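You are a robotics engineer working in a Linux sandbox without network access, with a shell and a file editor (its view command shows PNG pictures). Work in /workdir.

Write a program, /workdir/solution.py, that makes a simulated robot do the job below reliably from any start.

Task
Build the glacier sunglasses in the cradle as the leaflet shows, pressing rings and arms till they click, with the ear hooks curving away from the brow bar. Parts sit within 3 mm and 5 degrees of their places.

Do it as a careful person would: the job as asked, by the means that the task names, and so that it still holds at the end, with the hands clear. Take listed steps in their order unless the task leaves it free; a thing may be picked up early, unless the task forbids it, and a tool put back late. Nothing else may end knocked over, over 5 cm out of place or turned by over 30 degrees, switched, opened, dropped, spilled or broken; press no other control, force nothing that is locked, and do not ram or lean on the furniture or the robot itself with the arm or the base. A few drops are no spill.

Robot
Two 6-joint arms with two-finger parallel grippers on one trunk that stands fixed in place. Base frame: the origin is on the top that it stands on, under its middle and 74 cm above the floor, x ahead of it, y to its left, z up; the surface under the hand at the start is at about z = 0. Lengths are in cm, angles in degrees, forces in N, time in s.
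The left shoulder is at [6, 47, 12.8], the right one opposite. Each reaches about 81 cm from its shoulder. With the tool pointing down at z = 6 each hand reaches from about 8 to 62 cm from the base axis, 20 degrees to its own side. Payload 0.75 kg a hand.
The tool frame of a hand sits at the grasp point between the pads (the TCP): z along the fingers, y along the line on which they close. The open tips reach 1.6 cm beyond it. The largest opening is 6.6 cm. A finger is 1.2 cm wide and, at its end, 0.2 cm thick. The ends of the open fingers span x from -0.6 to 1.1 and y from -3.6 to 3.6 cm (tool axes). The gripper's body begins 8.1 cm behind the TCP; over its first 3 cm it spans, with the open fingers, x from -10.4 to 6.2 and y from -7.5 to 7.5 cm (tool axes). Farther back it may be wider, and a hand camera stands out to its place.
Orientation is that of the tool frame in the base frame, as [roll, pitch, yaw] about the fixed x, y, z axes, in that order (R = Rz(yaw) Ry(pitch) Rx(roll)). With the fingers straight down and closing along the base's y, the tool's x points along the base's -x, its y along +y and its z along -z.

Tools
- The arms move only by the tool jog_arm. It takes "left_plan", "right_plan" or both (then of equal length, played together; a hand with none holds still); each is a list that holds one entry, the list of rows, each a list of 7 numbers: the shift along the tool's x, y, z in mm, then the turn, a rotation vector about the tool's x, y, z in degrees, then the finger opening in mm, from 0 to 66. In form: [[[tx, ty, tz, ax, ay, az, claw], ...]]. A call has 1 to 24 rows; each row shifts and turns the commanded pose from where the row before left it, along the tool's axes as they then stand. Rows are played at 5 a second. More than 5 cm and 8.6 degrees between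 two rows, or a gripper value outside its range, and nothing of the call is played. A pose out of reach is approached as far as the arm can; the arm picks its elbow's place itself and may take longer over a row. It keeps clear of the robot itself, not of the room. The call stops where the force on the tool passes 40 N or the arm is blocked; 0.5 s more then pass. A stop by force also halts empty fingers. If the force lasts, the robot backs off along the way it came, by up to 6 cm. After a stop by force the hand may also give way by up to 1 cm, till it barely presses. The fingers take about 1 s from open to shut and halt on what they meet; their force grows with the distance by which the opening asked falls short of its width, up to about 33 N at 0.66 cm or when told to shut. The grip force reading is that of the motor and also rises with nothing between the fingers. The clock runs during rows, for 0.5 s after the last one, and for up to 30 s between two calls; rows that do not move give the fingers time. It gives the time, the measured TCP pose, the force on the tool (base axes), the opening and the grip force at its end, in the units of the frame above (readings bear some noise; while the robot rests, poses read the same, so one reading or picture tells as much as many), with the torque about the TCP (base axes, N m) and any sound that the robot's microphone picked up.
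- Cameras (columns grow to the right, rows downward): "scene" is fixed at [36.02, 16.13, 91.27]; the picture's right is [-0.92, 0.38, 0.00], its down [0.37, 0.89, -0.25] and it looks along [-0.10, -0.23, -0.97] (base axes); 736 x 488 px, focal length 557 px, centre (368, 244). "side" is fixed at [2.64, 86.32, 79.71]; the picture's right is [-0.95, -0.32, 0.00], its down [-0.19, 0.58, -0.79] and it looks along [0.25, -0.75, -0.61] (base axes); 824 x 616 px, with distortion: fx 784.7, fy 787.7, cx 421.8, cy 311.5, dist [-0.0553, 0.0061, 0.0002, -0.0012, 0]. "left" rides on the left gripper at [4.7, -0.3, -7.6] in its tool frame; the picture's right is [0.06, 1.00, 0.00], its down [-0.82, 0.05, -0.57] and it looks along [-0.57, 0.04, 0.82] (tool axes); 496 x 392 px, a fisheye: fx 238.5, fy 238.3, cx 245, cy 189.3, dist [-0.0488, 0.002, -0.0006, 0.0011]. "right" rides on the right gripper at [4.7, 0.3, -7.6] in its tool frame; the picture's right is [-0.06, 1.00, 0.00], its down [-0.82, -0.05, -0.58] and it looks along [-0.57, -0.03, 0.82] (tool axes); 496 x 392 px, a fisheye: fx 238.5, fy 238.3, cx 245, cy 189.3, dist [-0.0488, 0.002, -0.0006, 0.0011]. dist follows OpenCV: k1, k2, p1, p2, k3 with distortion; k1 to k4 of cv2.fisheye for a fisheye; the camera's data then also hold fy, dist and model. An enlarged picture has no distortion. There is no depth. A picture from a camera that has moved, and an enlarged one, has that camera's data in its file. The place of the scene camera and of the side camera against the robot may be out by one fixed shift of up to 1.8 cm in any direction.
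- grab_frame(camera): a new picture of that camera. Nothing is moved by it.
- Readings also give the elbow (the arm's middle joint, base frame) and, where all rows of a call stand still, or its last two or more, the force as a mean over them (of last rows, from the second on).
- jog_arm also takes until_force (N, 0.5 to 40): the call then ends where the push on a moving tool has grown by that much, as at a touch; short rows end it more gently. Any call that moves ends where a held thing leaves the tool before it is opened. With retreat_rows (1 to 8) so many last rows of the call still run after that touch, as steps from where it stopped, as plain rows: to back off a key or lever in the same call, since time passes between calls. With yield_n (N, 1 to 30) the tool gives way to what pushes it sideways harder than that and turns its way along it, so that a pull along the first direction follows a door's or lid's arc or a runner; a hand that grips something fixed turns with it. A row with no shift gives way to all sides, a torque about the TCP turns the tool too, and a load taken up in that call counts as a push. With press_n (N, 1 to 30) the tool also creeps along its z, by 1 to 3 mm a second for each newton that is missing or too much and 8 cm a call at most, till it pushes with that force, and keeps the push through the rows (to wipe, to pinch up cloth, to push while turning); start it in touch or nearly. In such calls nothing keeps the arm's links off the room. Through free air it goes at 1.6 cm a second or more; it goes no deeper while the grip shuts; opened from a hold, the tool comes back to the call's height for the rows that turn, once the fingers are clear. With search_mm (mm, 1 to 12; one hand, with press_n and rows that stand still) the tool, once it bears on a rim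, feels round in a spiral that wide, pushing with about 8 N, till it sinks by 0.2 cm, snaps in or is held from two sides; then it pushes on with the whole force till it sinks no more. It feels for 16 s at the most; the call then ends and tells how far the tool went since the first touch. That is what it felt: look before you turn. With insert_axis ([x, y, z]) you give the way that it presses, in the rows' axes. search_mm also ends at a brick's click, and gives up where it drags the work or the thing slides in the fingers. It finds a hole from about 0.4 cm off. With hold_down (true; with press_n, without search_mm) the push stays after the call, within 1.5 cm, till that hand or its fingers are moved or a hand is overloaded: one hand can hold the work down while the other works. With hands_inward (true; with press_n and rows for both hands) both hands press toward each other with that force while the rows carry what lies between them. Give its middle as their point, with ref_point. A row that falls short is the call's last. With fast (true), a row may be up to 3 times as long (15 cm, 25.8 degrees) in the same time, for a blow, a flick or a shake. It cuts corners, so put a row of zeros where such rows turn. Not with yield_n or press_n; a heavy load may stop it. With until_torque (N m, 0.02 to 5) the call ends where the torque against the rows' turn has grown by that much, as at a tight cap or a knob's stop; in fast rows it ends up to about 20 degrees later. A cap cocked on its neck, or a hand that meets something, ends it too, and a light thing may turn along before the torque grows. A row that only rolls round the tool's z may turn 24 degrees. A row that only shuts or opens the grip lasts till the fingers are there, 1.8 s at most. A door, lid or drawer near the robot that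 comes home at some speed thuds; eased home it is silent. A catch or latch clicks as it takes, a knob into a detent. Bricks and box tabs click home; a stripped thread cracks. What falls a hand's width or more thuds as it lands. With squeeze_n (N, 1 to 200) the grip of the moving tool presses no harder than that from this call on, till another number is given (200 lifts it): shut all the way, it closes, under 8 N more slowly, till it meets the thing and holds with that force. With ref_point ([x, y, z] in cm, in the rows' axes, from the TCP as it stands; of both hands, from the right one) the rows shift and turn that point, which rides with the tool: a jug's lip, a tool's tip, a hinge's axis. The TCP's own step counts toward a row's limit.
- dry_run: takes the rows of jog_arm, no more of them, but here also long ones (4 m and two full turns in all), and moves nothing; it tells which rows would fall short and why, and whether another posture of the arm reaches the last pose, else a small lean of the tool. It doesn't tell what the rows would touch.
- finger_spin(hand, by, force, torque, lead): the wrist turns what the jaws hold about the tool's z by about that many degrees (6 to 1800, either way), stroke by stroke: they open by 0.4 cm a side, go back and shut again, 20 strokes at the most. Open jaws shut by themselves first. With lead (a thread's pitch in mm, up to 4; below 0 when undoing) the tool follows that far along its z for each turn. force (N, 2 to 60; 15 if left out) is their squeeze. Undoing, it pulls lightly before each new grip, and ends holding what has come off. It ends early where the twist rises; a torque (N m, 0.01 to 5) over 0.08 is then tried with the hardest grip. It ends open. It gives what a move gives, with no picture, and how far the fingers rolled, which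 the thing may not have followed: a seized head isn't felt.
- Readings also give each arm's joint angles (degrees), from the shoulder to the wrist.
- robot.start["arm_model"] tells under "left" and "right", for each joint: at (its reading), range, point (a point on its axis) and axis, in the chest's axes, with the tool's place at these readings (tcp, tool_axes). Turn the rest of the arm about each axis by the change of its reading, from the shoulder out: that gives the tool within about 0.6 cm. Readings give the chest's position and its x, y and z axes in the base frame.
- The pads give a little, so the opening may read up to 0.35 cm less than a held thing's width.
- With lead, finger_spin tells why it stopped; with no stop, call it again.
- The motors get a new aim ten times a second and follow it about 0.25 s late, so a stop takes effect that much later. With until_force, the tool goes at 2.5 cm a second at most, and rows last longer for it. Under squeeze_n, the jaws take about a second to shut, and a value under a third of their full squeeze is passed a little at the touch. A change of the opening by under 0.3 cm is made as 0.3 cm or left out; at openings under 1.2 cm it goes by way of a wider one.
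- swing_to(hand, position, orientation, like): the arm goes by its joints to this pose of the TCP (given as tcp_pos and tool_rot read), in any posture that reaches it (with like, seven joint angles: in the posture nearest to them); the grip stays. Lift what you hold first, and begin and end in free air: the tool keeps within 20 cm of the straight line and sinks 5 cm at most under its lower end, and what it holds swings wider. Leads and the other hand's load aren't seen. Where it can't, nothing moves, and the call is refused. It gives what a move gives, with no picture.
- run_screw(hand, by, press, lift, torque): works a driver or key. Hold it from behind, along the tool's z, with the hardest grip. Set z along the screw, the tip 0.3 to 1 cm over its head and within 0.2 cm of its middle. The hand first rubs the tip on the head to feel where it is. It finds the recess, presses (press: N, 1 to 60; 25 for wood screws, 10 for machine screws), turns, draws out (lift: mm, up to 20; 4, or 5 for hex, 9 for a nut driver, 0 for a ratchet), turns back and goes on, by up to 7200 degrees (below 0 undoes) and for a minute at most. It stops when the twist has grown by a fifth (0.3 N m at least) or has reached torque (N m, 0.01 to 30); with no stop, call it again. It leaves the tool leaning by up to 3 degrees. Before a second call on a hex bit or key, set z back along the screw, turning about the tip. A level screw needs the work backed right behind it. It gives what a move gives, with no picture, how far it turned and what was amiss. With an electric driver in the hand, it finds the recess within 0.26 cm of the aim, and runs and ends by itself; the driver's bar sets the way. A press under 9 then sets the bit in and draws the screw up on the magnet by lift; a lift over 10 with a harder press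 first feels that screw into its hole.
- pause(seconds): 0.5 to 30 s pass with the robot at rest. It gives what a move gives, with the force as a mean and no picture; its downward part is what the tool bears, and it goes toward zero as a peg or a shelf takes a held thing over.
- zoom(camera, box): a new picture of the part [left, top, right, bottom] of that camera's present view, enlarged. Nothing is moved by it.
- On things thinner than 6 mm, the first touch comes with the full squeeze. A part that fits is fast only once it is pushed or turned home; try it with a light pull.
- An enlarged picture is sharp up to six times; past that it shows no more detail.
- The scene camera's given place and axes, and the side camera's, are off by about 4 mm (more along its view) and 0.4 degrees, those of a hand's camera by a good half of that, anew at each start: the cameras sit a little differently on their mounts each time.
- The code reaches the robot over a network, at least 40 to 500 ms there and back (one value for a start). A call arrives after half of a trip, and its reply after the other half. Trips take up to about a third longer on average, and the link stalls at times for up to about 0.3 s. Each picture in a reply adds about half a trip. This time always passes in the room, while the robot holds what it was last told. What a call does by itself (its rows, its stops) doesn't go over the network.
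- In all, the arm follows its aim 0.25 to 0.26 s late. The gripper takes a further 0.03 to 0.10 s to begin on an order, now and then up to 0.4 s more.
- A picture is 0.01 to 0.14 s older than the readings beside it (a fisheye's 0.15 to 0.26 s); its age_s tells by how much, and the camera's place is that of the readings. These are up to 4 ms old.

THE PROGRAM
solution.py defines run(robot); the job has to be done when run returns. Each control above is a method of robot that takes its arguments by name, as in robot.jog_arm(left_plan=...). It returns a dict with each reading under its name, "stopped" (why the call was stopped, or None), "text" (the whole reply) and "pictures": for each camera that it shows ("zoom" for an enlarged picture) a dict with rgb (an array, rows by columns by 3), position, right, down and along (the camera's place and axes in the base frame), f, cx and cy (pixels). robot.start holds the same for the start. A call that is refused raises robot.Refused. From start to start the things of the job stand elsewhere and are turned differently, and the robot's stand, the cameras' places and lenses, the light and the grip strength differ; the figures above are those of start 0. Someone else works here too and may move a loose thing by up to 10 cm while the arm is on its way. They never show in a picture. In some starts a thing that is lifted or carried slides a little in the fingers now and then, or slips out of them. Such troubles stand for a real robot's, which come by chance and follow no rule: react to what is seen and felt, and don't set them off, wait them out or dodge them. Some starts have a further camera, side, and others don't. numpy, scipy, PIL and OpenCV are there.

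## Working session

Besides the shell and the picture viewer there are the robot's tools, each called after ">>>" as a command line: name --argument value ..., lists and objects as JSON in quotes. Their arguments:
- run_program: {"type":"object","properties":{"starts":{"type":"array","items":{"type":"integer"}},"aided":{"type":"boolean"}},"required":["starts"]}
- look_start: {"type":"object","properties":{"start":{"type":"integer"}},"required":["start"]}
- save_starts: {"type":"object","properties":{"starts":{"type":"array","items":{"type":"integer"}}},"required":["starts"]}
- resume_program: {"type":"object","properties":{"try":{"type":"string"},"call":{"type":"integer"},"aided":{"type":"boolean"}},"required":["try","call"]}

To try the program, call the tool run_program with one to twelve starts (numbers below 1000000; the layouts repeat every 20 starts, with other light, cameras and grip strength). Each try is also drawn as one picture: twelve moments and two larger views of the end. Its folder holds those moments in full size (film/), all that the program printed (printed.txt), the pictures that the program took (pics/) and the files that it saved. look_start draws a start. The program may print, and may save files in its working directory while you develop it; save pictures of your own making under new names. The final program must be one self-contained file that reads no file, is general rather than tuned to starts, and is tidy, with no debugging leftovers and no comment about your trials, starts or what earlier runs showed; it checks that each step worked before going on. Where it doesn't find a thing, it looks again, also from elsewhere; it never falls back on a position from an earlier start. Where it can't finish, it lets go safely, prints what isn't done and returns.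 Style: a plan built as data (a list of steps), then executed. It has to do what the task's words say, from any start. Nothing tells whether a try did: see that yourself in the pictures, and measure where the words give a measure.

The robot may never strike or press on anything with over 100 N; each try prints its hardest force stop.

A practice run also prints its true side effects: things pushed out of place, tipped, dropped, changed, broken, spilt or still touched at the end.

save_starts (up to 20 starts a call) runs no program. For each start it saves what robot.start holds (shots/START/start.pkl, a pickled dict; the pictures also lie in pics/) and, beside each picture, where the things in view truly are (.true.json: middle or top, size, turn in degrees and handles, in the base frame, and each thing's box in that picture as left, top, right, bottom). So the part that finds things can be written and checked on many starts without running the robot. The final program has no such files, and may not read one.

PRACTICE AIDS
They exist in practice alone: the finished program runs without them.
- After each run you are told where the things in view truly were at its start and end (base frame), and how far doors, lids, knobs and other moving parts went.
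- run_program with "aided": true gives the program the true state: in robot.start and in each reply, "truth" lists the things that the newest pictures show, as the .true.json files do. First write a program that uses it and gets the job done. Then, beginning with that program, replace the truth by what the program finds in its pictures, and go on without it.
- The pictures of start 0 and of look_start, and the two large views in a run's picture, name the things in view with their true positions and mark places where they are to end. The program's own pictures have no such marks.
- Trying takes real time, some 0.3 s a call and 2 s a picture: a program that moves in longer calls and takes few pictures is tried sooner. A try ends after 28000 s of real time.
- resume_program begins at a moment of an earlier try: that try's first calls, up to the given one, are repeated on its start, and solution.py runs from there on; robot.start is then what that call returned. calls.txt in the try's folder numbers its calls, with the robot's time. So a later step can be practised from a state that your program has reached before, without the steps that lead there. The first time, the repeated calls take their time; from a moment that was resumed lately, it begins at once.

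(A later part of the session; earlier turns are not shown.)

```bash
cd /workdir && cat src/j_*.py
```

```text
# ---------------------------------------------------------------------------
# Handling a part: taking it, bringing it over a seat, and the ways of making it fast
# ---------------------------------------------------------------------------

HARDEST = 34                # N with which a part is pressed at the most
STRONGEST_PULL = 26         # N with which two parts are pulled apart at the most
ALOFT = 3.0                 # cm by which they are lifted, and drawn away from the stands, for that
PADS = pose((0, 0, 1.2))    # where the pads bear, in the tool's frame


def behold(scene, hands, part, focus=None, radius=None):
    """Look at a part, which may have shifted a little; it has to be there."""
    part.loosen(0.05, 1)
    seen = scene.look(hands, part.middle if focus is None else focus, radius or span(part))
    slid = [inv(part.parent.T) @ shifted(part.T, -d * Z) for d in (1, 2, 3, 4)] if scene.holder(part) else ()
    if not seen.sees(part) and not (seen.hits and refit(seen.shots, scene.bodies(), part, (), slid).sees(part)):
        part.missed = 2
        raise Trouble(f'the {part.name} is not where it was')
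    return seen


def gauge(scene, hands, part):
    """Look at a part that has been let go with an open mind, and finely where its turn matters."""
    shots = behold(scene, hands, part).shots
    refit(shots, scene.bodies(), part)
    if YAW_WEIGHT[part.name]:
        part.loosen(0.05, 4, afresh=True)
        fit(shots, scene.bodies(), [part], spacing=4)


def disturb(scene, part):
    """Allow for a touch having moved a part, what it rests on, and the board."""
    part.loosen(0.1, 2, afresh=True)
    for host in part.lineage()[1:]:
        if host in scene.stock:
            host.loosen(0.05, 0.5)
    scene.jolt()


def come_round(scene, hand, part, grasp, seat=None):
    """Bring the open fingers round a part as it lies, or round where it would be in a seat."""
    def target(distance):
        return backed((part.T if seat is None else seat.at()) @ grasp.pose, distance)

    set_opening(hand, grasp.wide)
    travel(scene, hand, target(BACK_OFF))
    behold(scene, [hand], part)
    back = -target(0)[:3, 2]
    if lack(hand, target(BACK_OFF), back=back)[0] > grasp.spare / 4:
        settle(hand, target(BACK_OFF - 1), grasp.spare / 5, 1.0, back=back)
    set_opening(hand, grasp.opening)
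    settle(hand, target(1.5), 0.15, 0.4, back=back)
    behold(scene, [hand], part)
    settle(hand, shifted(target(0), 0.25 * Z), 0.07, 0.15, back=back)
    if lack(hand, shifted(target(0), 0.25 * Z), back=back)[0] > 0.2:
        raise Trouble(f'the fingers do not come round the {part.name}')
    advance(hand, -Z, hand.tool.T[2, 3] - target(0)[2, 3] + (0.4 if grasp.feel else -0.1))
    ease(hand)


def grip(scene, hand, part, grasp):
    come_round(scene, hand, part, grasp)
    set_opening(hand, 0, squeeze_n=grasp.squeeze)
    scene.rest()
    deeper = (inv(part.T @ grasp.pose) @ hand.tool.T)[2, 3]
    if not -0.25 < hand.width - grasp.width < 0.2 or deeper > grasp.leeway:
        set_opening(hand, grasp.opening)
        raise Trouble(f'the fingers did not close on the {part.name} as they should')
    pads, pivot = hand.tool.T @ PADS, grasp.pose @ PADS
    askew = untwist(inv(pads) @ part.T @ pivot) * grasp.freedom
    part.put(pads @ twist(askew) @ inv(pivot), hand.tool, pivot, grasp.freedom)
    part.loosen(0.1, 2.5, afresh=True)
    hand.held, hand.held_width = part, hand.width
    for other in scene.parts:
        if wedged(other, part) and not scene.holder(other):
            other.put(other.T, part)
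    scene.jolt()


def withdraw(scene, hand, part):
    """Open the fingers that are on a part, and draw them away."""
    set_opening(hand, hand.width + (0.5 if hand.width > 3 else 1.4))
    disturb(scene, part)
    draw(hand, 1, -hand.tool.T[:3, 2])
    spread(scene, hand)
    draw(hand, BACK_OFF - 2, -hand.tool.T[:3, 2], 1.0)


def let_go(scene, hand):
    part, hand.held = hand.held, None
    withdraw(scene, hand, part)


def pass_on(scene, hand, meeting):
    part = hand.held
    travel(scene, hand, meeting.pose @ inv(part.local))
    behold(scene, [hand], part)
    grip(scene, hand.partner, part, meeting.grasp)
    let_go(scene, hand)
    behold(scene, [hand.partner], part)


def set_aside(scene, hand):
    """Put what the hand holds on a free spot of the bare table, however it is held."""
    part = hand.held
    post(scene, hand.partner)
    draw(hand, 5 if part.missed else 0)
    for spot, yaw in itertools.product(LAY_DOWN, (0, 30, -30, 60, -60, 90, -90)):
        T = pose((*spot, 0), turn(Z, yaw) @ hand.tool.T[:3, :3])
        T = shifted(T, -apply(T @ part.local, part.shape.corners)[:, 2].min() * Z)
        above = shifted(T, (8 if part.missed else 3) * Z)
        q = hand.joints(above)
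        if np.isfinite(hand.chain.strain(q)) and scene.vacant(part, T @ part.local) and find_way(scene, hand, q):
            travel(scene, hand, above)
            break
    advance(hand, -Z, hand.tool.T[2, 3], 0.6)
    ease(hand)
    part.put(part.T)
    let_go(scene, hand)


def watchers(scene, hand, focus):
    """The hand and, if it can get a view of the focus from another side, its partner."""
    T = vantage(scene, hand.partner, focus, unit(focus - hand.camera.T[:3, 3]))
    if T is None or find_way(scene, hand.partner, hand.partner.joints(T)) is None:
        return [hand]
    travel(scene, hand.partner, T)
    set_opening(hand.partner, WIDEST)
    return scene.hands


def misplacement(part, seat):
    """How far a part's foot is beside a seat's axis and above the seat, and the angle by which it is off."""
    d = part.T[:3, 3] - seat.at()[:3, 3]
    angles = np.degrees(untwist(inv(seat.at()) @ part.T)[3:]) * (1, 1, YAW_WEIGHT[part.name])
    return np.linalg.norm(np.cross(d, seat.up)), d @ seat.up, np.linalg.norm(angles)


def line_up(scene, hand, seat):
    """Bring the held part just over the mouth of a seat. Gives the hands that watch it."""
    part = hand.held

    def hover(height, within, level):
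        settle(hand, seat.at(seat.mouth + height) @ inv(part.local), within, level, part.local[:3, 3], seat.up)
        return behold(scene, hands, part, seat.at(seat.mouth + height / 2)[:3, 3], min(span(part), 3) + height)

    travel(scene, hand, seat.at(seat.mouth + 2.5) @ inv(part.local))
    behold(scene, [hand], part)
    hands = watchers(scene, hand, seat.at(seat.mouth + 0.3)[:3, 3]) if seat.mouth else [hand]
    shots = hover(1.5, 0.2, 0.4).shots
    refit(shots, scene.bodies(), part, [PADS @ inv(part.pivot)])
    if seat.host is scene.cradle:
        refit(shots, scene.bodies(), scene.cradle, [pose()])
    for allowed in (0.05, 0.05, 0.06, 0.07, 0.08) if seat.mouth else (0.5, 0.5, 1.0):
        seen = hover(0.35, 0.8 * allowed, 0.15)
        if seat.host is not scene.board and not seen.sees(seat.host, 0.4, 10):
            raise Trouble(f'the {seat.host.name} is not where it was')
        aside, _, angle = misplacement(part, seat)
        if aside < allowed and angle < 0.5 + 15 * allowed:
            return hands
    raise Trouble(f'the {part.name} does not come into line')


def press(hand, way, clicks):
    """Press harder and harder till there have been more clicks, or the force is spent. Tells whether there have."""
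    start = hand.tool.T[:3, 3]
    for _ in range(20):
        if hand.clicks > clicks or hand.push > HARDEST or (hand.tool.T[:3, 3] - start) @ way > 1.2:
            break
        nudge(hand, shifted(hand.tool.T, 0.25 * way), 0.08)
    ease(hand)
    return hand.clicks > clicks


def lay(scene, hand, seat):
    """Set the held part down in a seat, or let it fall the last bit where the fingers can't follow."""
    part, clicks = hand.held, hand.clicks
    advance(hand, -seat.up, misplacement(part, seat)[1] - seat.drop)
    ease(hand)
    aside, above, _ = misplacement(part, seat)
    if above > max(seat.drop + 0.5, seat.mouth - 0.6) or seat.drop > seat.mouth and aside > 0.1:
        raise Trouble(f'the {part.name} does not go straight down')
    part.put(seat.at() @ twist(untwist(inv(seat.at()) @ part.T) * (0.5, 0.5, 0, 0, 0, 1)), seat.host)
    part.fast = hand.clicks > clicks
    let_go(scene, hand)


def plug(scene, hand, seat):
    """Press the held part into its socket till it clicks."""
    part, clicks = hand.held, hand.clicks
    advance(hand, -seat.up, misplacement(part, seat)[1] + 0.4)
    if misplacement(part, seat)[1] > seat.mouth - 0.2 or not press(hand, -seat.up, clicks):
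        raise Trouble(f'the {part.name} did not click')
    part.put(seat.at(), seat.host, pose(), (0.3, 0.3, 0.3, 0.2, 0.2, 0.05))
    part.fast = True
    let_go(scene, hand)


def slide(scene, hand, seat):
    """Thread the held part on and lead it all the way down."""
    part, moving = hand.held, True
    post(scene, hand.partner)
    while moving and misplacement(part, seat)[1] > 1.0:
        above = misplacement(part, seat)[1]
        track = seat.at() @ inv(part.local) if above < seat.mouth - 1 else None
        moving = advance(hand, -seat.up, min(2.0, above - 0.8), 0.6, TOUCH + 1, track)
        behold(scene, [hand], part)
    lay(scene, hand, seat)


def tamp(scene, part):
    """Press a ring that lies in its rim with two fingertips, till it clicks."""
    def tips(yaw, lean):
        return part.T @ pose((0, 0, 0.5), tool_axes(yaw, lean)) @ pose((-0.07, 0, -FINGERTIP))

    def awkwardness(hand, yaw, lean):
        q = hand.joints(backed(tips(yaw, lean), 1.5))
        if np.isinf(hand.chain.strain(q)) or scene.clearance(hand.outline_at(q, 4.5)) < 0.4:
            return np.inf
        distance, angle = gap(hand.tool.T, tips(yaw, lean))
        return hand.chain.strain(q) + lean / 5 + distance / 20 + angle / 100

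    hand, *how = min(itertools.product(scene.hands, ALL_ROUND, (0, 10)), key=lambda way: awkwardness(*way))
    if gap(hand.tool.T, tips(*how))[0] > 6:
        post(scene, hand.partner)
    set_opening(hand, 4.5)
    travel(scene, hand, backed(tips(*how), 2.5))
    settle(hand, backed(tips(*how), 1.5), 0.2, 0.4)
    behold(scene, [hand], part)
    clicks = hand.clicks
    settle(hand, shifted(tips(*how), 0.3 * Z), 0.07, 0.2)
    part.fast = press(hand, -Z, clicks)
    disturb(scene, part)
    draw(hand, 2, Z, 1.0)
    behold(scene, [hand], part)
    if not part.fast:
        raise Trouble(f'the {part.name} did not click')


def strokes(aside):
    """Grasps of which one fingertip comes down on a lens where, lying aside of its seat, it overhangs the rim."""
    heading = np.degrees(np.arctan2(aside[1], aside[0]))
    return [grasp for skew in (0, 15, -15, 30, -30)
            for grasp in pinches(aside + turn(Z, heading + skew) @ (-1, 0, RIM_TOP + 0.1), 5.9, 0.0,
                                 np.add(ACROSS_X, heading + skew), (0,), abs(skew) / 10, spare=0.1, feel=True)]


def true_up(scene, part, seat):
    """Right a part that sits awry in its seat: draw a lens in with a fingertip, close the fingers round another."""
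    aside = (inv(seat.at()) @ part.T)[:3, 3] * (1, 1, 0)
    grasps = strokes(aside) if part.name == 'lens' else GRASPS[part.name]
    takes = Planner(scene, part).takes(seat.at(), itertools.product(scene.hands, grasps))
    if not takes:
        raise Trouble(f'no hand gets at the {part.name}')
    hand, grasp = min(takes, key=takes.get)
    post(scene, hand.partner)
    come_round(scene, hand, part, grasp, seat)
    set_opening(hand, hand.opening - 2 * np.linalg.norm(aside) - 0.5 if part.name == 'lens' else 0, squeeze_n=10.0)
    part.put(seat.at(), seat.host)
    withdraw(scene, hand, part)
    gauge(scene, watchers(scene, hand, part.middle), part)


def wedged(part, other, within=0.05):
    """Whether a part is a lens whose edge is caught in a socket of the other, the frame."""
    return ((part.name, other.name) == ('lens', 'frame') and abs(apply(inv(other.T), part.middle)[1]) > RIM_Y + 2
            and separation(part.shape, part.T, other.shape, other.T, 1.0) < within)


def pull_out(scene, lens, frame):
    """Lift the frame by its far socket with one hand, and pull a wedged lens free with the other."""
    def suit(tug, hold):
        A, B = lens.T @ tug.pose, jaws(frame.T @ hold.pose, hold.width)
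        return (abs(A[:3, 1] @ frame.T[:3, 1]) < 0.3 and apart(jaws(A, tug.opening), [(frame.shape, frame.T)]) > 0.3
                and min(apart(jaws(A, tug.opening), B), apart(jaws(backed(A), tug.wide), B)) > 0.7)

    caught = inv(frame.T) @ lens.T
    side = np.sign(caught[1, 3])
    tugs = Planner(scene, lens).takes(shifted(lens.T, ALOFT * (Z - X)), itertools.product(scene.hands, LENS_TUGS))
    holds = Planner(scene, frame).takes(frame.T, itertools.product(scene.hands, SOCKET_HOLDS[-side]))
    pairs = sorted(itertools.product(tugs, holds), key=lambda pair: tugs[pair[0]] + holds[pair[1]])
    for (hand, tug), (helper, hold) in pairs:
        if hand is not helper and suit(tug, hold):
            break
    else:
        raise Trouble('the hands can not take the wedged lens and the frame together')
    post(scene, hand)
    grip(scene, helper, frame, hold)
    draw(helper, ALOFT)
    draw(helper, ALOFT, -X)
    behold(scene, [helper], frame)
    grip(scene, hand, lens, tug)
    track, stand, away = hand.tool.T, helper.tool.T, side * frame.T[:3, 1]
    try:
        for _ in range(30):
            if -hand.force @ away < STRONGEST_PULL:
                advance(hand, away, 0.2, 0.2, np.inf, track)
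                nudge(helper, stand, 0.1)
            behold(scene, scene.hands, frame)
            if not wedged(lens, frame, 0.4):
                return
        raise Trouble('the lens does not come out of the socket')
    except Trouble:
        lens.put(frame.T @ caught, frame)
        let_go(scene, hand)
        raise
```

```bash
cd /workdir && cat src/k_*.py
```

```text
# ---------------------------------------------------------------------------
# The plan, in the leaflet's order, and its execution
# ---------------------------------------------------------------------------

TRIES = 10                  # setbacks in one step after which the job is given up
NEAR, SQUARE = 0.24, 4.7    # cm and degrees within which a part counts as being in its place


@dataclass(frozen=True)
class Step:
    """A part of some kind goes to a place on what an earlier step built."""
    name: str
    kind: str
    onto: str
    place: tuple
    mouth: float             # cm above its place at which it begins to enter
    enter: object            # how the hand that holds it brings it in
    drop: float = 0.0        # cm above its place at which it is let go, as the fingers can't follow
    mend: float = 0.0        # cm from its place within which it is righted where it lies
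    level: bool = False      # it lies level once it is in its place
    clicks: bool = False     # it is done only once it has clicked
    fasten: object = None    # what makes it click once it lies there
    tall: bool = False       # once built in, it stands in the way of the hands
    covers: str = ''         # the step whose part it hides and shuts in


def pair(kind, onto, place, *how, covers='', **more):
    x, y, z = place
    return [Step(f'{side} {kind}', kind, onto.format(side=side), (x, s * y, z), *how,
                 covers=covers.format(side=side), **more) for side, s in (('left', 1), ('right', -1))]


PLAN = [
    Step('frame', 'frame', 'cradle', (0, 0, MAT_TOP + 0.04), 0.6, lay, level=True),
    *pair('lens', 'frame', (0, RIM_Y, LIP_TOP), 0.7, lay, drop=0.82, mend=0.9, level=True),
    *pair('ring', 'frame', (0, RIM_Y, 0.4), 0.2, lay, drop=0.25, clicks=True, fasten=tamp, covers='{side} lens'),
    *pair('arm', 'frame', (SOCKET_X, SOCKET_Y, SOCKET_TOP - TENON), TENON, plug, clicks=True, tall=True),
    *pair('shield', '{side} arm', (0, 0, TENON + 0.05), ARM_LENGTH - TENON, slide, level=True),
    *pair('hook', '{side} arm', (0, 0, ARM_LENGTH - HOOK_DEPTH), HOOK_DEPTH, lay, mend=NEAR),
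]


class Job:
    def __init__(self, robot):
        self.scene = Scene(robot, [step.kind for step in PLAN])
        self.parts = {'cradle': self.scene.cradle}   # the part that each step uses
        self.failed = []                             # grasps that have not worked
        self.setbacks = Counter()                    # how often each step has gone wrong
        self.surveyed = False

    def survey(self):
        """Find the board; parts that have a stand are first looked for on it."""
        scene = self.scene
        scene.parts = [scene.cradle]
        for kind, stands in STANDS.items():
            for part, (at, _) in zip([part for part in scene.stock if part.name == kind], stands):
                part.put(pose(at))
                part.loosen(0.05, 1, afresh=True)
                scene.parts.append(part)
        find_board(scene)
        for hand in scene.hands:
            post(scene, hand)
            calibrate(scene, hand)
            scene.look([hand])
        self.surveyed = True

    def spares(self):
        return [part for part in self.scene.stock if part not in self.parts.values()]

    def seats(self, step):
        return [Seat(self.parts[step.onto], pose(step.place, turn(Z, yaw)), step.mouth, step.drop)
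                for yaw in SAME[step.kind]]

    def nearest_seat(self, step):
        return min(self.seats(step), key=lambda seat: gap(self.parts[step.name].T, seat.at())[1])

    def secured(self, step):
        """Whether a step's part can't get away, as it has clicked or another lies over it."""
        return self.parts[step.name].fast or any(other.covers == step.name and self.in_place(other) for other in PLAN)

    def in_place(self, step):
        part = self.parts.get(step.name)
        if part not in self.scene.parts or self.scene.holder(part):
            return False
        aside, above, angle = misplacement(part, self.nearest_seat(step))
        proud = 0.15 if step.fasten else 0.0
        return self.secured(step) or np.hypot(aside, above - proud) < NEAR and angle < SQUARE

    def done(self, step):
        return self.in_place(step) and (self.parts[step.name].fast or not step.clicks)

    def bed(self, step):
        """Take a part that has been seen in its place to lie level there from now on."""
        part = self.parts.get(step.name)
        if step.level and self.in_place(step) and part.freedom is not LEVEL and not part.missed:
            seat = self.nearest_seat(step)
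            part.put(seat.at() @ levelled(inv(seat.at()) @ part.T), seat.host, pose(), LEVEL)
            part.loosen(0.03, 0.3, afresh=True)

    def doubt_all(self):
        """Allow again for any part having been lifted or tipped."""
        for part in self.scene.stock:
            if part.freedom is LEVEL:
                part.freedom = 1.0

    def find_again(self, step):
        """Look closely for a step's part, first where it was last known to be or would have fallen."""
        scene, part, seat = self.scene, self.parts[step.name], self.nearest_seat(step)
        over_seat = misplacement(part, seat)[0] < 1.5
        shots = search(scene, part, [seat.at(), part.T] if over_seat else [fallen(part)])
        if seat.host is scene.cradle and misplacement(part, seat)[0] < 4:
            refit(shots, scene.fixtures + scene.parts, scene.cradle, [pose(), levelled(part.T @ inv(seat.local))])
        if misplacement(part, self.nearest_seat(step))[0] < 1.5:
            part.put(part.T, seat.host)
        self.bed(step)

    def next_step(self):
        """Find what has gone missing or seems out of place, and give the first step that is not done."""
        scene = self.scene
        if not any(hand.held for hand in scene.hands):
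            for part in self.spares():
                if part not in scene.parts or part.missed > 1:
                    search(scene, part, [part.T] if part in scene.parts else [])
        for step in PLAN:
            part = self.parts.get(step.name)
            loose = part and not scene.holder(part) and not self.secured(step)
            if loose and (part.missed > 1 or not self.in_place(step)):
                self.empty_hands()
                self.find_again(step)
            if not self.done(step):
                return step
        return None

    def choose(self, step):
        """The spare part of the step's kind that is in the way, or else the easiest to bring."""
        spare = [part for part in self.spares() if part.name == step.kind]
        spare = [part for part in spare if wedged(part, self.parts[step.onto])] or spare
        goals = dict.fromkeys(self.seats(step), 0.0)
        return min(spare, key=lambda part: len(spare) > 1 and Planner(self.scene, part).first_leg(goals).cost)

    def carry(self, part, goals, enter):
        """Take a part to one of the goals, with halts on the way if need be, and bring it in."""
        scene = self.scene
        for _ in range(6):
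            holder = scene.holder(part)
            leg = Planner(scene, part, self.failed).first_leg(goals, holder)
            if leg.hand is None:
                self.empty_hands()
                raise Trouble(f'no grasp brings the {part.name} to its place')
            post(scene, leg.hand.partner)
            if holder is None:
                self.failed.append(leg.grasp)
                grip(scene, leg.hand, part, leg.grasp)
                draw(leg.hand, LIFT[part.name])
                behold(scene, [leg.hand], part)
                extricate(scene, leg.hand)
                self.failed.pop()
            if isinstance(leg.end, Meeting):
                pass_on(scene, leg.hand, leg.end)
                continue
            hands = line_up(scene, leg.hand, leg.end)
            (enter if leg.end in goals else lay)(scene, leg.hand, leg.end)
            gauge(scene, hands, part)
            if leg.end in goals:
                return
        raise Trouble(f'the {part.name} does not get to its place')

    def park(self, part):
        """Set a held part down, so that it can be taken with a better grasp."""
        self.carry(part, dict.fromkeys(Planner(self.scene, part).halts(), 0.0), lay)

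    def hemmed_in(self, part):
        """Whether a spare part can be taken now, but hardly or not at all once the tall parts are built in."""
        tall = [Body(step.kind, SHAPES[step.kind], self.seats(step)[0].at()) for step in PLAN if step.tall]
        now, later = (min(Planner(self.scene, part, self.failed, foreseen).takes(part.T).values(), default=np.inf)
                      for foreseen in ((), tall))
        return later > now + 2

    def make_way(self, step):
        """Before a tall part is built in, move the spare parts that it would keep the hands from."""
        for part in self.spares():
            if part.name != step.kind and (self.scene.holder(part) or self.hemmed_in(part)):
                self.park(part)

    def do(self, step):
        if step.tall and not any(hand.held in self.parts.values() for hand in self.scene.hands):
            self.make_way(step)
        if step.name not in self.parts:
            self.parts[step.name] = self.choose(step)
        scene, part, seat = self.scene, self.parts[step.name], self.nearest_seat(step)
        aside, above, angle = misplacement(part, seat)
        if wedged(part, seat.host):
            pull_out(scene, part, seat.host)
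            return self.park(part)
        if scene.holder(part) and self.setbacks[step.name] % 4 == 0:
            return self.park(part)
        if np.hypot(aside, above) < step.mend and angle < 45 and not scene.holder(part):
            true_up(scene, part, seat)
        elif not (self.in_place(step) and step.fasten and self.setbacks[step.name] % 2):
            self.carry(part, dict.fromkeys(self.seats(step), 0.0), step.enter)
        if self.in_place(step) and step.fasten and not part.fast:
            step.fasten(scene, part)
        if not self.done(step):
            raise Trouble(f'the {part.name} is not in its place')
        for each in PLAN:
            self.bed(each)

    def empty_hands(self):
        for hand in self.scene.hands:
            if hand.held:
                set_aside(self.scene, hand)

    def recover(self):
        """After a setback: note what has been lost, and get the hands clear."""
        scene = self.scene
        scene.rest()
        self.doubt_all()
        for hand in scene.hands:
            if hand.bereft:
                part, hand.held = hand.held, None
                if part.parent is hand.tool:
                    part.put(fallen(part))
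                    scene.forget(part)
        for hand in sorted(scene.hands, key=lambda hand: -hand.push):
            extricate(scene, hand)
            if hand.held is None:
                spread(scene, hand)
            elif hand.held.missed:
                set_aside(scene, hand)

    def inspect(self):
        """Look the whole work over from two sides, and leave the hands clear of it."""
        self.doubt_all()
        views_of(self.scene, apply(self.parts['frame'].T, (0, 0, 6)), 7)
        for hand in self.scene.hands:
            post(self.scene, hand)

    def finish(self):
        """Let go of whatever is held, and take the hands away."""
        self.recover()
        self.empty_hands()
        for hand in self.scene.hands:
            post(self.scene, hand)


def run(robot):
    job = Job(robot)
    name, troubled, inspected = 'survey', False, False
    while job.setbacks[name] < TRIES:
        try:
            if troubled:
                job.recover()
            if not job.surveyed:
                job.survey()
            troubled, step = False, job.next_step()
            if step:
                name, inspected = step.name, False
                job.do(step)
            elif inspected:
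                break
            else:
                name, inspected = 'inspection', True
                job.inspect()
        except (Trouble, robot.Refused) as trouble:
            print(f'{name}: {trouble}')
            job.setbacks[name] += 1
            troubled = True
    try:
        job.finish()
    except (Trouble, robot.Refused) as trouble:
        print(f'The hands could not be taken away: {trouble}')
    left = [step.name for step in PLAN if not job.done(step)]
    print(f'Not done: {", ".join(left)}.' if left else 'The sunglasses are built.')
```

```bash
cd /workdir && cat src/c_*.py src/f_*.py
```

```text
# ---------------------------------------------------------------------------
# Seeing: fit the outlines of the shapes to the edges in the pictures
# ---------------------------------------------------------------------------

DARK = 12.0    # added to colours before their logarithm is taken
# How far (cm) a seen edge may lie off a shape's edge; reflections blur those of the cradle's block and mat.
EDGE_ERROR = np.array([0.15 if material in ('chrome', 'mat') else 0.012 for material in MATERIALS])


@dataclass(eq=False)
class Body:
    """A shape at a pose, given in the frame of its parent, with the covariance of that pose."""
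    name: str
    shape: Shape = None
    local: np.ndarray = field(default_factory=pose)
    parent: 'Body' = None
    matched: bool = True
    doubt: np.ndarray = field(default_factory=lambda: 1e-8 * np.eye(6))
    pivot: np.ndarray = field(default_factory=pose)    # the frame, in its own, in which it shifts and turns
    freedom: object = 1.0                              # how freely, along and about each axis
    fast: bool = False                                 # it has clicked into its parent
    missed: int = 0                                    # looks on end that should have shown it, and did not

    @property
    def T(self):
        return self.local if self.parent is None else self.parent.T @ self.local

    @property
    def middle(self):
        return apply(self.T, self.shape.middle)

    def put(self, T, parent=None, pivot=None, freedom=1.0):
        self.parent, self.freedom, self.missed = parent, freedom, 0
        self.local = T if parent is None else inv(parent.T) @ T
        self.pivot = pose(self.shape.middle) if pivot is None else pivot

    def lineage(self):
        return [self] + ([] if self.parent is None else self.parent.lineage())

    def loosen(self, shift, degrees, afresh=False):
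        """Allow for unseen motion."""
        A = adjoint(self.pivot) * np.repeat([shift, np.radians(degrees)], 3) * self.freedom
        self.doubt = A @ A.T + (0 if afresh else self.doubt)


class Shot:
    """A picture, taken by a camera that is a Body (x right, y down, z ahead)."""

    def __init__(self, picture, camera):
        self.camera = camera
        self.screens = []    # bodies that stood in its view, but have moved on since
        self.rgb = picture['rgb'].astype(np.float32)
        self.size = np.array(self.rgb.shape[1::-1])
        self.f = np.array([picture['f'], picture.get('fy', picture['f'])])
        self.centre = np.array([picture['cx'], picture['cy']]) - 0.5
        self.fisheye = picture['dist'] if picture.get('model') == 'fisheye' else None

    def bend(self, a):
        return a * np.polyval([*self.fisheye[::-1], 1], a * a)

    def project(self, P):
        """Pixels of points that are given in the camera's frame."""
        if self.fisheye is None:
            return self.centre + self.f * P[..., :2] / np.maximum(P[..., 2:], 1e-3)
        r = np.maximum(np.linalg.norm(P[..., :2], axis=-1, keepdims=True), 1e-9)
        return self.centre + self.f * P[..., :2] / r * self.bend(np.minimum(np.arctan2(r, P[..., 2:]), 1.5))

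    def rays(self, uv):
        """Unit rays of pixels, in the camera's frame."""
        xy = (uv - self.centre) / self.f
        if self.fisheye is None:
            return unit(np.concatenate([xy, np.ones_like(xy[..., :1])], axis=-1))
        table = np.linspace(0, 1.5, 300)
        a = np.interp(np.linalg.norm(xy, axis=-1, keepdims=True), self.bend(table), table)
        return np.concatenate([unit(xy) * np.sin(a), np.cos(a)], axis=-1)

    def pixels(self, P):
        return self.project(apply(inv(self.camera.T), P))

    def shows(self, uv, margin=3):
        inside = ((uv > margin) & (uv < self.size - 1 - margin)).all(-1)
        if self.fisheye is not None:
            inside &= np.linalg.norm(uv - self.centre, axis=-1) < self.size[0] / 2 - 5 - margin
        return inside

    def colours(self, uv):
        uv = uv.astype(np.float32)
        return cv2.remap(self.rgb, uv[..., 0], uv[..., 1], cv2.INTER_LINEAR, borderMode=cv2.BORDER_REPLICATE)

    def cast(self, bodies, uv):
        """What the pixels should show: distance, number of the body, and material."""
        rays, C = self.rays(uv), self.camera.T
        depth, number = np.full(len(uv), np.inf), np.full(len(uv), -1)
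        material = np.full(len(uv), MATERIALS.index('room'))
        for k, body in enumerate(bodies):
            V = inv(body.T) @ C
            d, piece = body.shape.cast(V[:3, 3], rays @ V[:3, :3].T)
            nearer = d < depth
            depth[nearer], number[nearer] = d[nearer], k
            material[nearer] = body.shape.material[piece[nearer]]
        return depth, number, material


def edge_weights():
    """For each pair of materials, weights on log colour that make their step about 1."""
    logs = np.log(np.array([COLOURS[m] for m in MATERIALS]) + DARK)
    shade = np.array([SHADE.get(m, 0.3) for m in MATERIALS])
    weights = np.zeros((len(logs), len(logs), 3))
    for a, b in itertools.permutations(range(len(logs)), 2):
        step = logs[a] - logs[b]
        w = np.linalg.solve(0.012 * np.eye(3) + shade[a] ** 2 + shade[b] ** 2, step)
        if w @ step > 2.0:
            weights[a, b] = w / (w @ step)
    return weights


EDGE_WEIGHTS = edge_weights()


def outline_samples(shot, body, bodies, spacing):
    """Points on the visible outline of a body, with the colour step expected across each."""
    shape, V = body.shape, inv(shot.camera.T) @ body.T
    edges = shape.outline(inv(V)[:3, 3])
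    A, B = (apply(V, shape.corners[edges[:, i]]) for i in (0, 1))
    sweep = np.arccos(np.clip((unit(A) * unit(B)).sum(1), -1, 1))
    wanted = np.minimum(sweep * shot.f[0] / spacing, 400)
    count = np.diff(np.floor(np.cumsum(np.r_[0.5, wanted]))).astype(int)
    e = np.repeat(np.arange(len(edges)), count)
    s = (np.arange(len(e)) - np.repeat(np.cumsum(count) - count, count) + 0.5) / count[e]
    P = A[e] + s[:, None] * (B - A)[e]
    uv = shot.project(P)
    keep = shot.shows(uv, 5) & (P[:, 2] > 0.5)
    e, P, uv = e[keep], P[keep], uv[keep]
    along = unit(shot.project(P + 0.01 * unit(B - A)[e]) - uv)
    normal = np.c_[along[:, 1], -along[:, 0]]
    inward = shot.project(P + 0.01 * unit(apply(V, shape.centre[edges[e, 2]]) - P)) - uv
    normal *= np.where((normal * inward).sum(1) > 0, -1, 1)[:, None]
    probes = uv + np.array([-2.0, -0.1, 0.1, 2.5])[:, None, None] * normal
    depth, number, material = (a.reshape(4, -1) for a in shot.cast(bodies + shot.screens, probes.reshape(-1, 2)))
    weights = EDGE_WEIGHTS[material[1], material[2]]
    keep = ((number[1] == bodies.index(body)) & (depth[1] > np.linalg.norm(P, axis=1) - 0.6)
            & (material[1] == shape.material[edges[e, 2]]) & (material[0] == material[1])
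            & (material[2] == material[3]) & weights.any(1))
    return dict(P=apply(inv(V), P[keep]), normal=normal[keep], weights=weights[keep],
                error=EDGE_ERROR[material[1, keep]])


def find_edges(shot, uv, normal, weights, reach):
    """Offset (px) along each normal of the best matching edge within reach; nan where none is."""
    n = int(np.ceil(reach.max())) + 4
    t = np.arange(-n, n + 1)
    along = np.c_[-normal[:, 1], normal[:, 0]]
    line = uv[:, None] + t[:, None] * normal[:, None]
    colour = sum(shot.colours(line + k * along[:, None]) for k in (-2, -1, 0, 1, 2)) / 5
    level = np.einsum('ntc,nc->nt', np.log(colour + DARK), weights)
    step = (level[:, :-4] + level[:, 1:-3] - level[:, 3:-1] - level[:, 4:]) / 2
    t = t[2:-2]
    peak = np.zeros(step.shape, bool)
    peak[:, 1:-1] = (step[:, 1:-1] >= step[:, :-2]) & (step[:, 1:-1] > step[:, 2:]) & (step[:, 1:-1] > 0.2)
    peak &= (np.abs(t) <= reach[:, None] + 0.5) & shot.shows(line[:, 2:-2])
    score = np.where(peak, np.minimum(step, 0.8) * np.exp(-0.7 * (t / reach[:, None]) ** 2), 0)
    best = np.clip(score.argmax(1), 2, len(t) - 3)
    window = colour[np.arange(len(uv))[:, None], best[:, None] + np.arange(-2, 7).clip(-1, 5)[1:-1]]
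    rise = np.diff(window, axis=1)
    rise = np.maximum(np.einsum('ntc,nc->nt', rise, window[:, -2] - window[:, 1]), 0) ** 2
    offset = t[best] + (rise @ (np.arange(6) - 2.5)) / np.maximum(rise.sum(1), 1e-9)
    return np.where(score.max(1) > 0, offset, np.nan)


def residual_rows(shot, body, samples, free):
    """Pixels of the samples, and how their offsets change with the free poses and with place."""
    P = apply(body.T, samples['P'])
    uv = shot.pixels(P)
    slope = np.einsum('knj,nj->nk', shot.pixels(P + 1e-3 * np.eye(3)[:, None]) - uv, samples['normal']) * 1e3
    J = np.zeros((len(P), 6 * len(free)))
    moved, seeing = body.lineage(), shot.camera.lineage()
    for k, other in enumerate(free):
        sign = (other in moved) - (other in seeing)
        if sign:
            T = other.T
            J[:, 6 * k:6 * k + 6] = sign * np.c_[slope @ T[:3, :3], np.cross(P - T[:3, 3], slope) @ T[:3, :3]]
    return uv, J, slope


@dataclass
class Fit:
    """The outcome of a fit: for each body, how many samples were looked for and were found."""
    shots: list
    sought: Counter = field(default_factory=Counter)
    found: Counter = field(default_factory=Counter)

    def share(self, body):
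        return self.found[body] / max(self.sought[body], 1)

    def sees(self, body, share=0.5, least=15):
        return self.found[body] >= least and self.share(body) >= share

    @property
    def hits(self):
        return sum(self.found.values())

    @property
    def overall(self):
        return self.hits / max(sum(self.sought.values()), 1)


def fit(shots, bodies, free, rounds=7, spacing=9):
    """Move the free bodies, within their doubts, till the outlines lie on the pictures' edges."""
    before = [body.local for body in free]
    doubt = block_diag(*[body.doubt for body in free])
    prior, d = np.linalg.inv(doubt), np.zeros(len(doubt))
    for stage in range(rounds):
        if stage in (0, 2, rounds - 2):
            groups = [(shot, body, outline_samples(shot, body, bodies, spacing)) for shot in shots for body in bodies
                      if body.matched and set(free) & {*body.lineage(), *shot.camera.lineage()}]
            groups = [group for group in groups if len(group[2]['P'])]
        targets = []
        for shot, body, samples in groups:
            uv, J, slope = residual_rows(shot, body, samples, free)
            floor = np.hypot(0.45, samples['error'] * np.linalg.norm(slope, axis=1))
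            reach = np.clip(2.5 * np.sqrt(((J @ doubt) * J).sum(1)), 2 + 2 * floor, 70)
            offset = find_edges(shot, uv, samples['normal'], samples['weights'], reach)
            targets.append(((uv * samples['normal']).sum(1) + offset, floor, reach))
        for narrow in (0.5, 0.2, 0.08):
            H, g, result = prior.copy(), -prior @ d, Fit(shots)
            for (shot, body, samples), (target, floor, reach) in zip(groups, targets):
                uv, J, _ = residual_rows(shot, body, samples, free)
                miss = np.nan_to_num(target - (uv * samples['normal']).sum(1), nan=1e3)
                scale = np.maximum(floor, narrow * reach)
                w = (1 + (miss / scale / 2) ** 2) ** -2 / scale ** 2 / 4
                H += J.T @ (w[:, None] * J)
                g += J.T @ (w * miss)
                result.sought[body] += len(miss)
                result.found[body] += int((np.abs(miss) < 2.5 * floor).sum())
            d = d + np.linalg.solve(H, g)
            for body, T, step in zip(free, before, d.reshape(-1, 6)):
                body.local = T @ twist(step)
        after = np.linalg.inv(H)
        doubt = 0.25 * doubt + after
    for k, body in enumerate(free):
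        body.doubt = after[6 * k:6 * k + 6, 6 * k:6 * k + 6]
    return result


def refit(shots, bodies, part, hints=(), guesses=()):
    """Fit one part afresh from where it is, from round about and from other poses (in its parent's frame).

    The best fit is kept; of fits that are about as good, one from a hint; if all are bad, none.
    """
    random, spread = np.random.default_rng(0), np.repeat([0.2, np.radians(5)], 3) * part.freedom
    nearby = [part.local @ part.pivot @ twist(random.normal(0, spread)) @ inv(part.pivot) for _ in range(6)]
    fits = [(8, part.local, part.doubt, Fit(shots))]
    for starts, favour, plays in (([part.local, *hints], 1.08, (0.1, 0.05)), (nearby, 1, (0.12, 0.05)),
                                  (guesses, 1, (0.3, 0.15, 0.05))):
        for start in starts:
            part.local = start
            for play in plays:
                part.loosen(play, 25 * play, afresh=True)
                seen = fit(shots, bodies, [part])
            fits.append((favour * seen.hits * seen.overall, part.local, part.doubt, seen))
    _, part.local, part.doubt, seen = max(fits, key=lambda found: found[0])
    return seen
# ---------------------------------------------------------------------------
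# The scene: what stands where, kept up to date by looking
# ---------------------------------------------------------------------------

# Room (cm) that each piece of a hand keeps from things, beyond what a move asks for.
SLACK = {SHAPES['palm']: 0.6, SHAPES['forearm']: 1.5}
HANDS_APART = 2.0


def separation(a, A, b, B, within):
    """Distance between the shapes a and b at the poses A and B, at most within."""
    V = inv(B) @ A
    if (np.abs(apply(V, a.middle) - b.middle) > b.half + np.abs(V[:3, :3]) @ a.half + within).any():
        return within
    return min(b.distance(apply(V, a.points), within).min(), a.distance(apply(inv(V), b.points), within).min())


class Scene:
    def __init__(self, robot, kinds):
        self.robot = robot
        self.hands = [Hand(robot, side) for side in ('left', 'right')]
        for hand, partner in zip(self.hands, self.hands[::-1]):
            hand.partner = partner
        self.board, self.table = Body('board', SHAPES['board']), Body('table', SHAPES['table'], matched=False)
        masts = [Body('mast', SHAPES['mast'], parent=hand.stand, matched=False) for hand in self.hands]
        self.fixtures = [self.board, self.table, Body('leaflet', SHAPES['leaflet'], matched=False), *masts]
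        self.cradle = Body('cradle', SHAPES['cradle'], freedom=LEVEL)
        self.stock = [Body(kind, SHAPES[kind]) for kind in kinds]
        self.parts = []     # the cradle, and those of the stock whose places are known
        self.ghosts = {}    # where the others were last believed to be, to keep clear of

    def bodies(self):
        return self.fixtures + self.parts + [body for hand in self.hands for body in hand.bodies]

    def holder(self, part):
        return next((hand for hand in self.hands if part.parent is hand.tool), None)

    def riders(self, part):
        """A part and all that sits on it."""
        return [other for other in self.stock if part in other.lineage()]

    def forget(self, part):
        for other in self.riders(part):
            if other in self.parts:
                self.parts.remove(other)
                self.ghosts[other] = Body(other.name, other.shape, other.T)

    def rest(self):
        self.hands[0].take_in(self.robot.pause(seconds=0.5))

    def look(self, hands, focus=None, radius=None):
        """Take a whole picture with each hand, and an enlarged one of the focus, and fit to them all."""
        self.rest()
        shots = [(hand, hand.shot()) for hand in hands]
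        return self.study(shots + [(hand, hand.shot(focus, radius)) for hand in hands if focus is not None])

    def freeze(self, shot):
        """Keep a picture for later use, with its camera and the hands as they stand now."""
        shot.camera = Body('camera', None, shot.camera.T)
        shot.screens = [Body(body.name, body.shape, body.T) for hand in self.hands for body in hand.bodies]
        return shot

    def study(self, shots):
        """Fit to (hand, shot) pairs; what fits badly is given more play and fitted again."""
        hands = [hand for hand in self.hands if any(hand is h for h, _ in shots)]
        free = [hand.tool for hand in hands] + self.parts
        for part in set(self.parts) - {self.cradle}:
            part.loosen(0.01, 0.15)
        kept = [(part.local, part.doubt) for part in self.parts]
        best, poor = None, []
        for widen in (0, 1, 3):
            for part, (local, doubt) in zip(self.parts, kept):
                part.local, part.doubt = local, doubt
                if part in poor:
                    part.loosen(0.12 * widen, 2.5 * widen)
            for hand in hands:
                if self.board in poor:
                    hand.doubt[12:, 12:] += np.diag(2 * widen * REST_SPREAD) ** 2
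                hand.expect()
            result = fit([shot for _, shot in shots], self.bodies(), free)
            if best is None or result.hits > 1.04 * best[0].hits:
                best = result, [(body.local, body.doubt) for body in free], [hand.doubt.copy() for hand in hands]
            poor = [body for body, n in best[0].sought.items()
                    if n >= 25 and best[0].share(body) < 0.55 and body is not self.cradle]
            if not poor:
                break
        result, poses, doubts = best
        trusted = result.hits >= 30 and result.overall >= 0.4
        for body, (local, doubt) in zip(free, poses) if trusted else zip(self.parts, kept):
            body.local, body.doubt = local, doubt
        for hand, doubt in zip(hands, doubts):
            hand.doubt = doubt
            hand.learn() if trusted else hand.expect()
        for part in self.parts:
            if trusted and result.sought[part] >= 15:
                part.missed = part.missed + 1 if result.share(part) < 0.3 else 0
        return result if trusted else Fit(result.shots)

    def jolt(self, size=1):
        """Allow for the board and the cradle having slid under a touch."""
        self.cradle.loosen(0.04 * size, 0.2 * size)
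        for hand in self.hands:
            A = adjoint(inv(hand.base)) * np.r_[0.08, 0.08, 0, 0, 0, np.radians(0.2)] * size
            hand.doubt[:6, :6] += A @ A.T

    def in_sight(self, eye, focus, size, bodies):
        """Whether nothing hides what lies within size of the focus."""
        targets = focus + 0.6 * size * np.vstack([np.zeros(3), np.eye(3), -np.eye(3)[:2]])
        distance = np.linalg.norm(focus - eye)
        for body in bodies:
            V = inv(body.T)
            if body.shape.cast(apply(V, eye), unit(targets - eye) @ V[:3, :3].T)[0].min() < distance - 3 * size:
                return False
        return True

    def clearance(self, outline, ignore=(), within=1.5, others=()):
        """Least room between the (shape, pose) pairs of an outline and the things of the scene."""
        least = within
        ghosts = [ghost for part, ghost in self.ghosts.items() if part not in self.parts]
        for body in [*self.fixtures, *self.parts, *ghosts, *others]:
            if body not in ignore and all(other.name != 'tool' for other in body.lineage()):
                B = body.T
                for shape, T in outline:
                    slack = SLACK.get(shape, 0)
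                    least = min(least, separation(shape, T, body.shape, B, within + slack) - slack)
        return least

    def vacant(self, part, T):
        """Whether a part that is put on the table at the pose T keeps away from everything else."""
        return self.clearance([(part.shape, T)], [part, self.table]) > 0.8

    def room(self, hand, q, width=None, within=1.5):
        """Least room around a hand and what it holds, in a posture."""
        outline = hand.outline_at(q, hand.width if width is None else width)
        moved = hand.true_pose(q) @ inv(hand.tool.T)
        outline += [(part.shape, moved @ part.T) for part in self.parts if hand.tool in part.lineage()]
        least = self.clearance(outline, (), within)
        for body in hand.partner.bodies + [part for part in self.parts if hand.partner.tool in part.lineage()]:
            for shape, T in outline:
                least = min(least, separation(shape, T, body.shape, body.T, within + HANDS_APART) - HANDS_APART)
        return least
```

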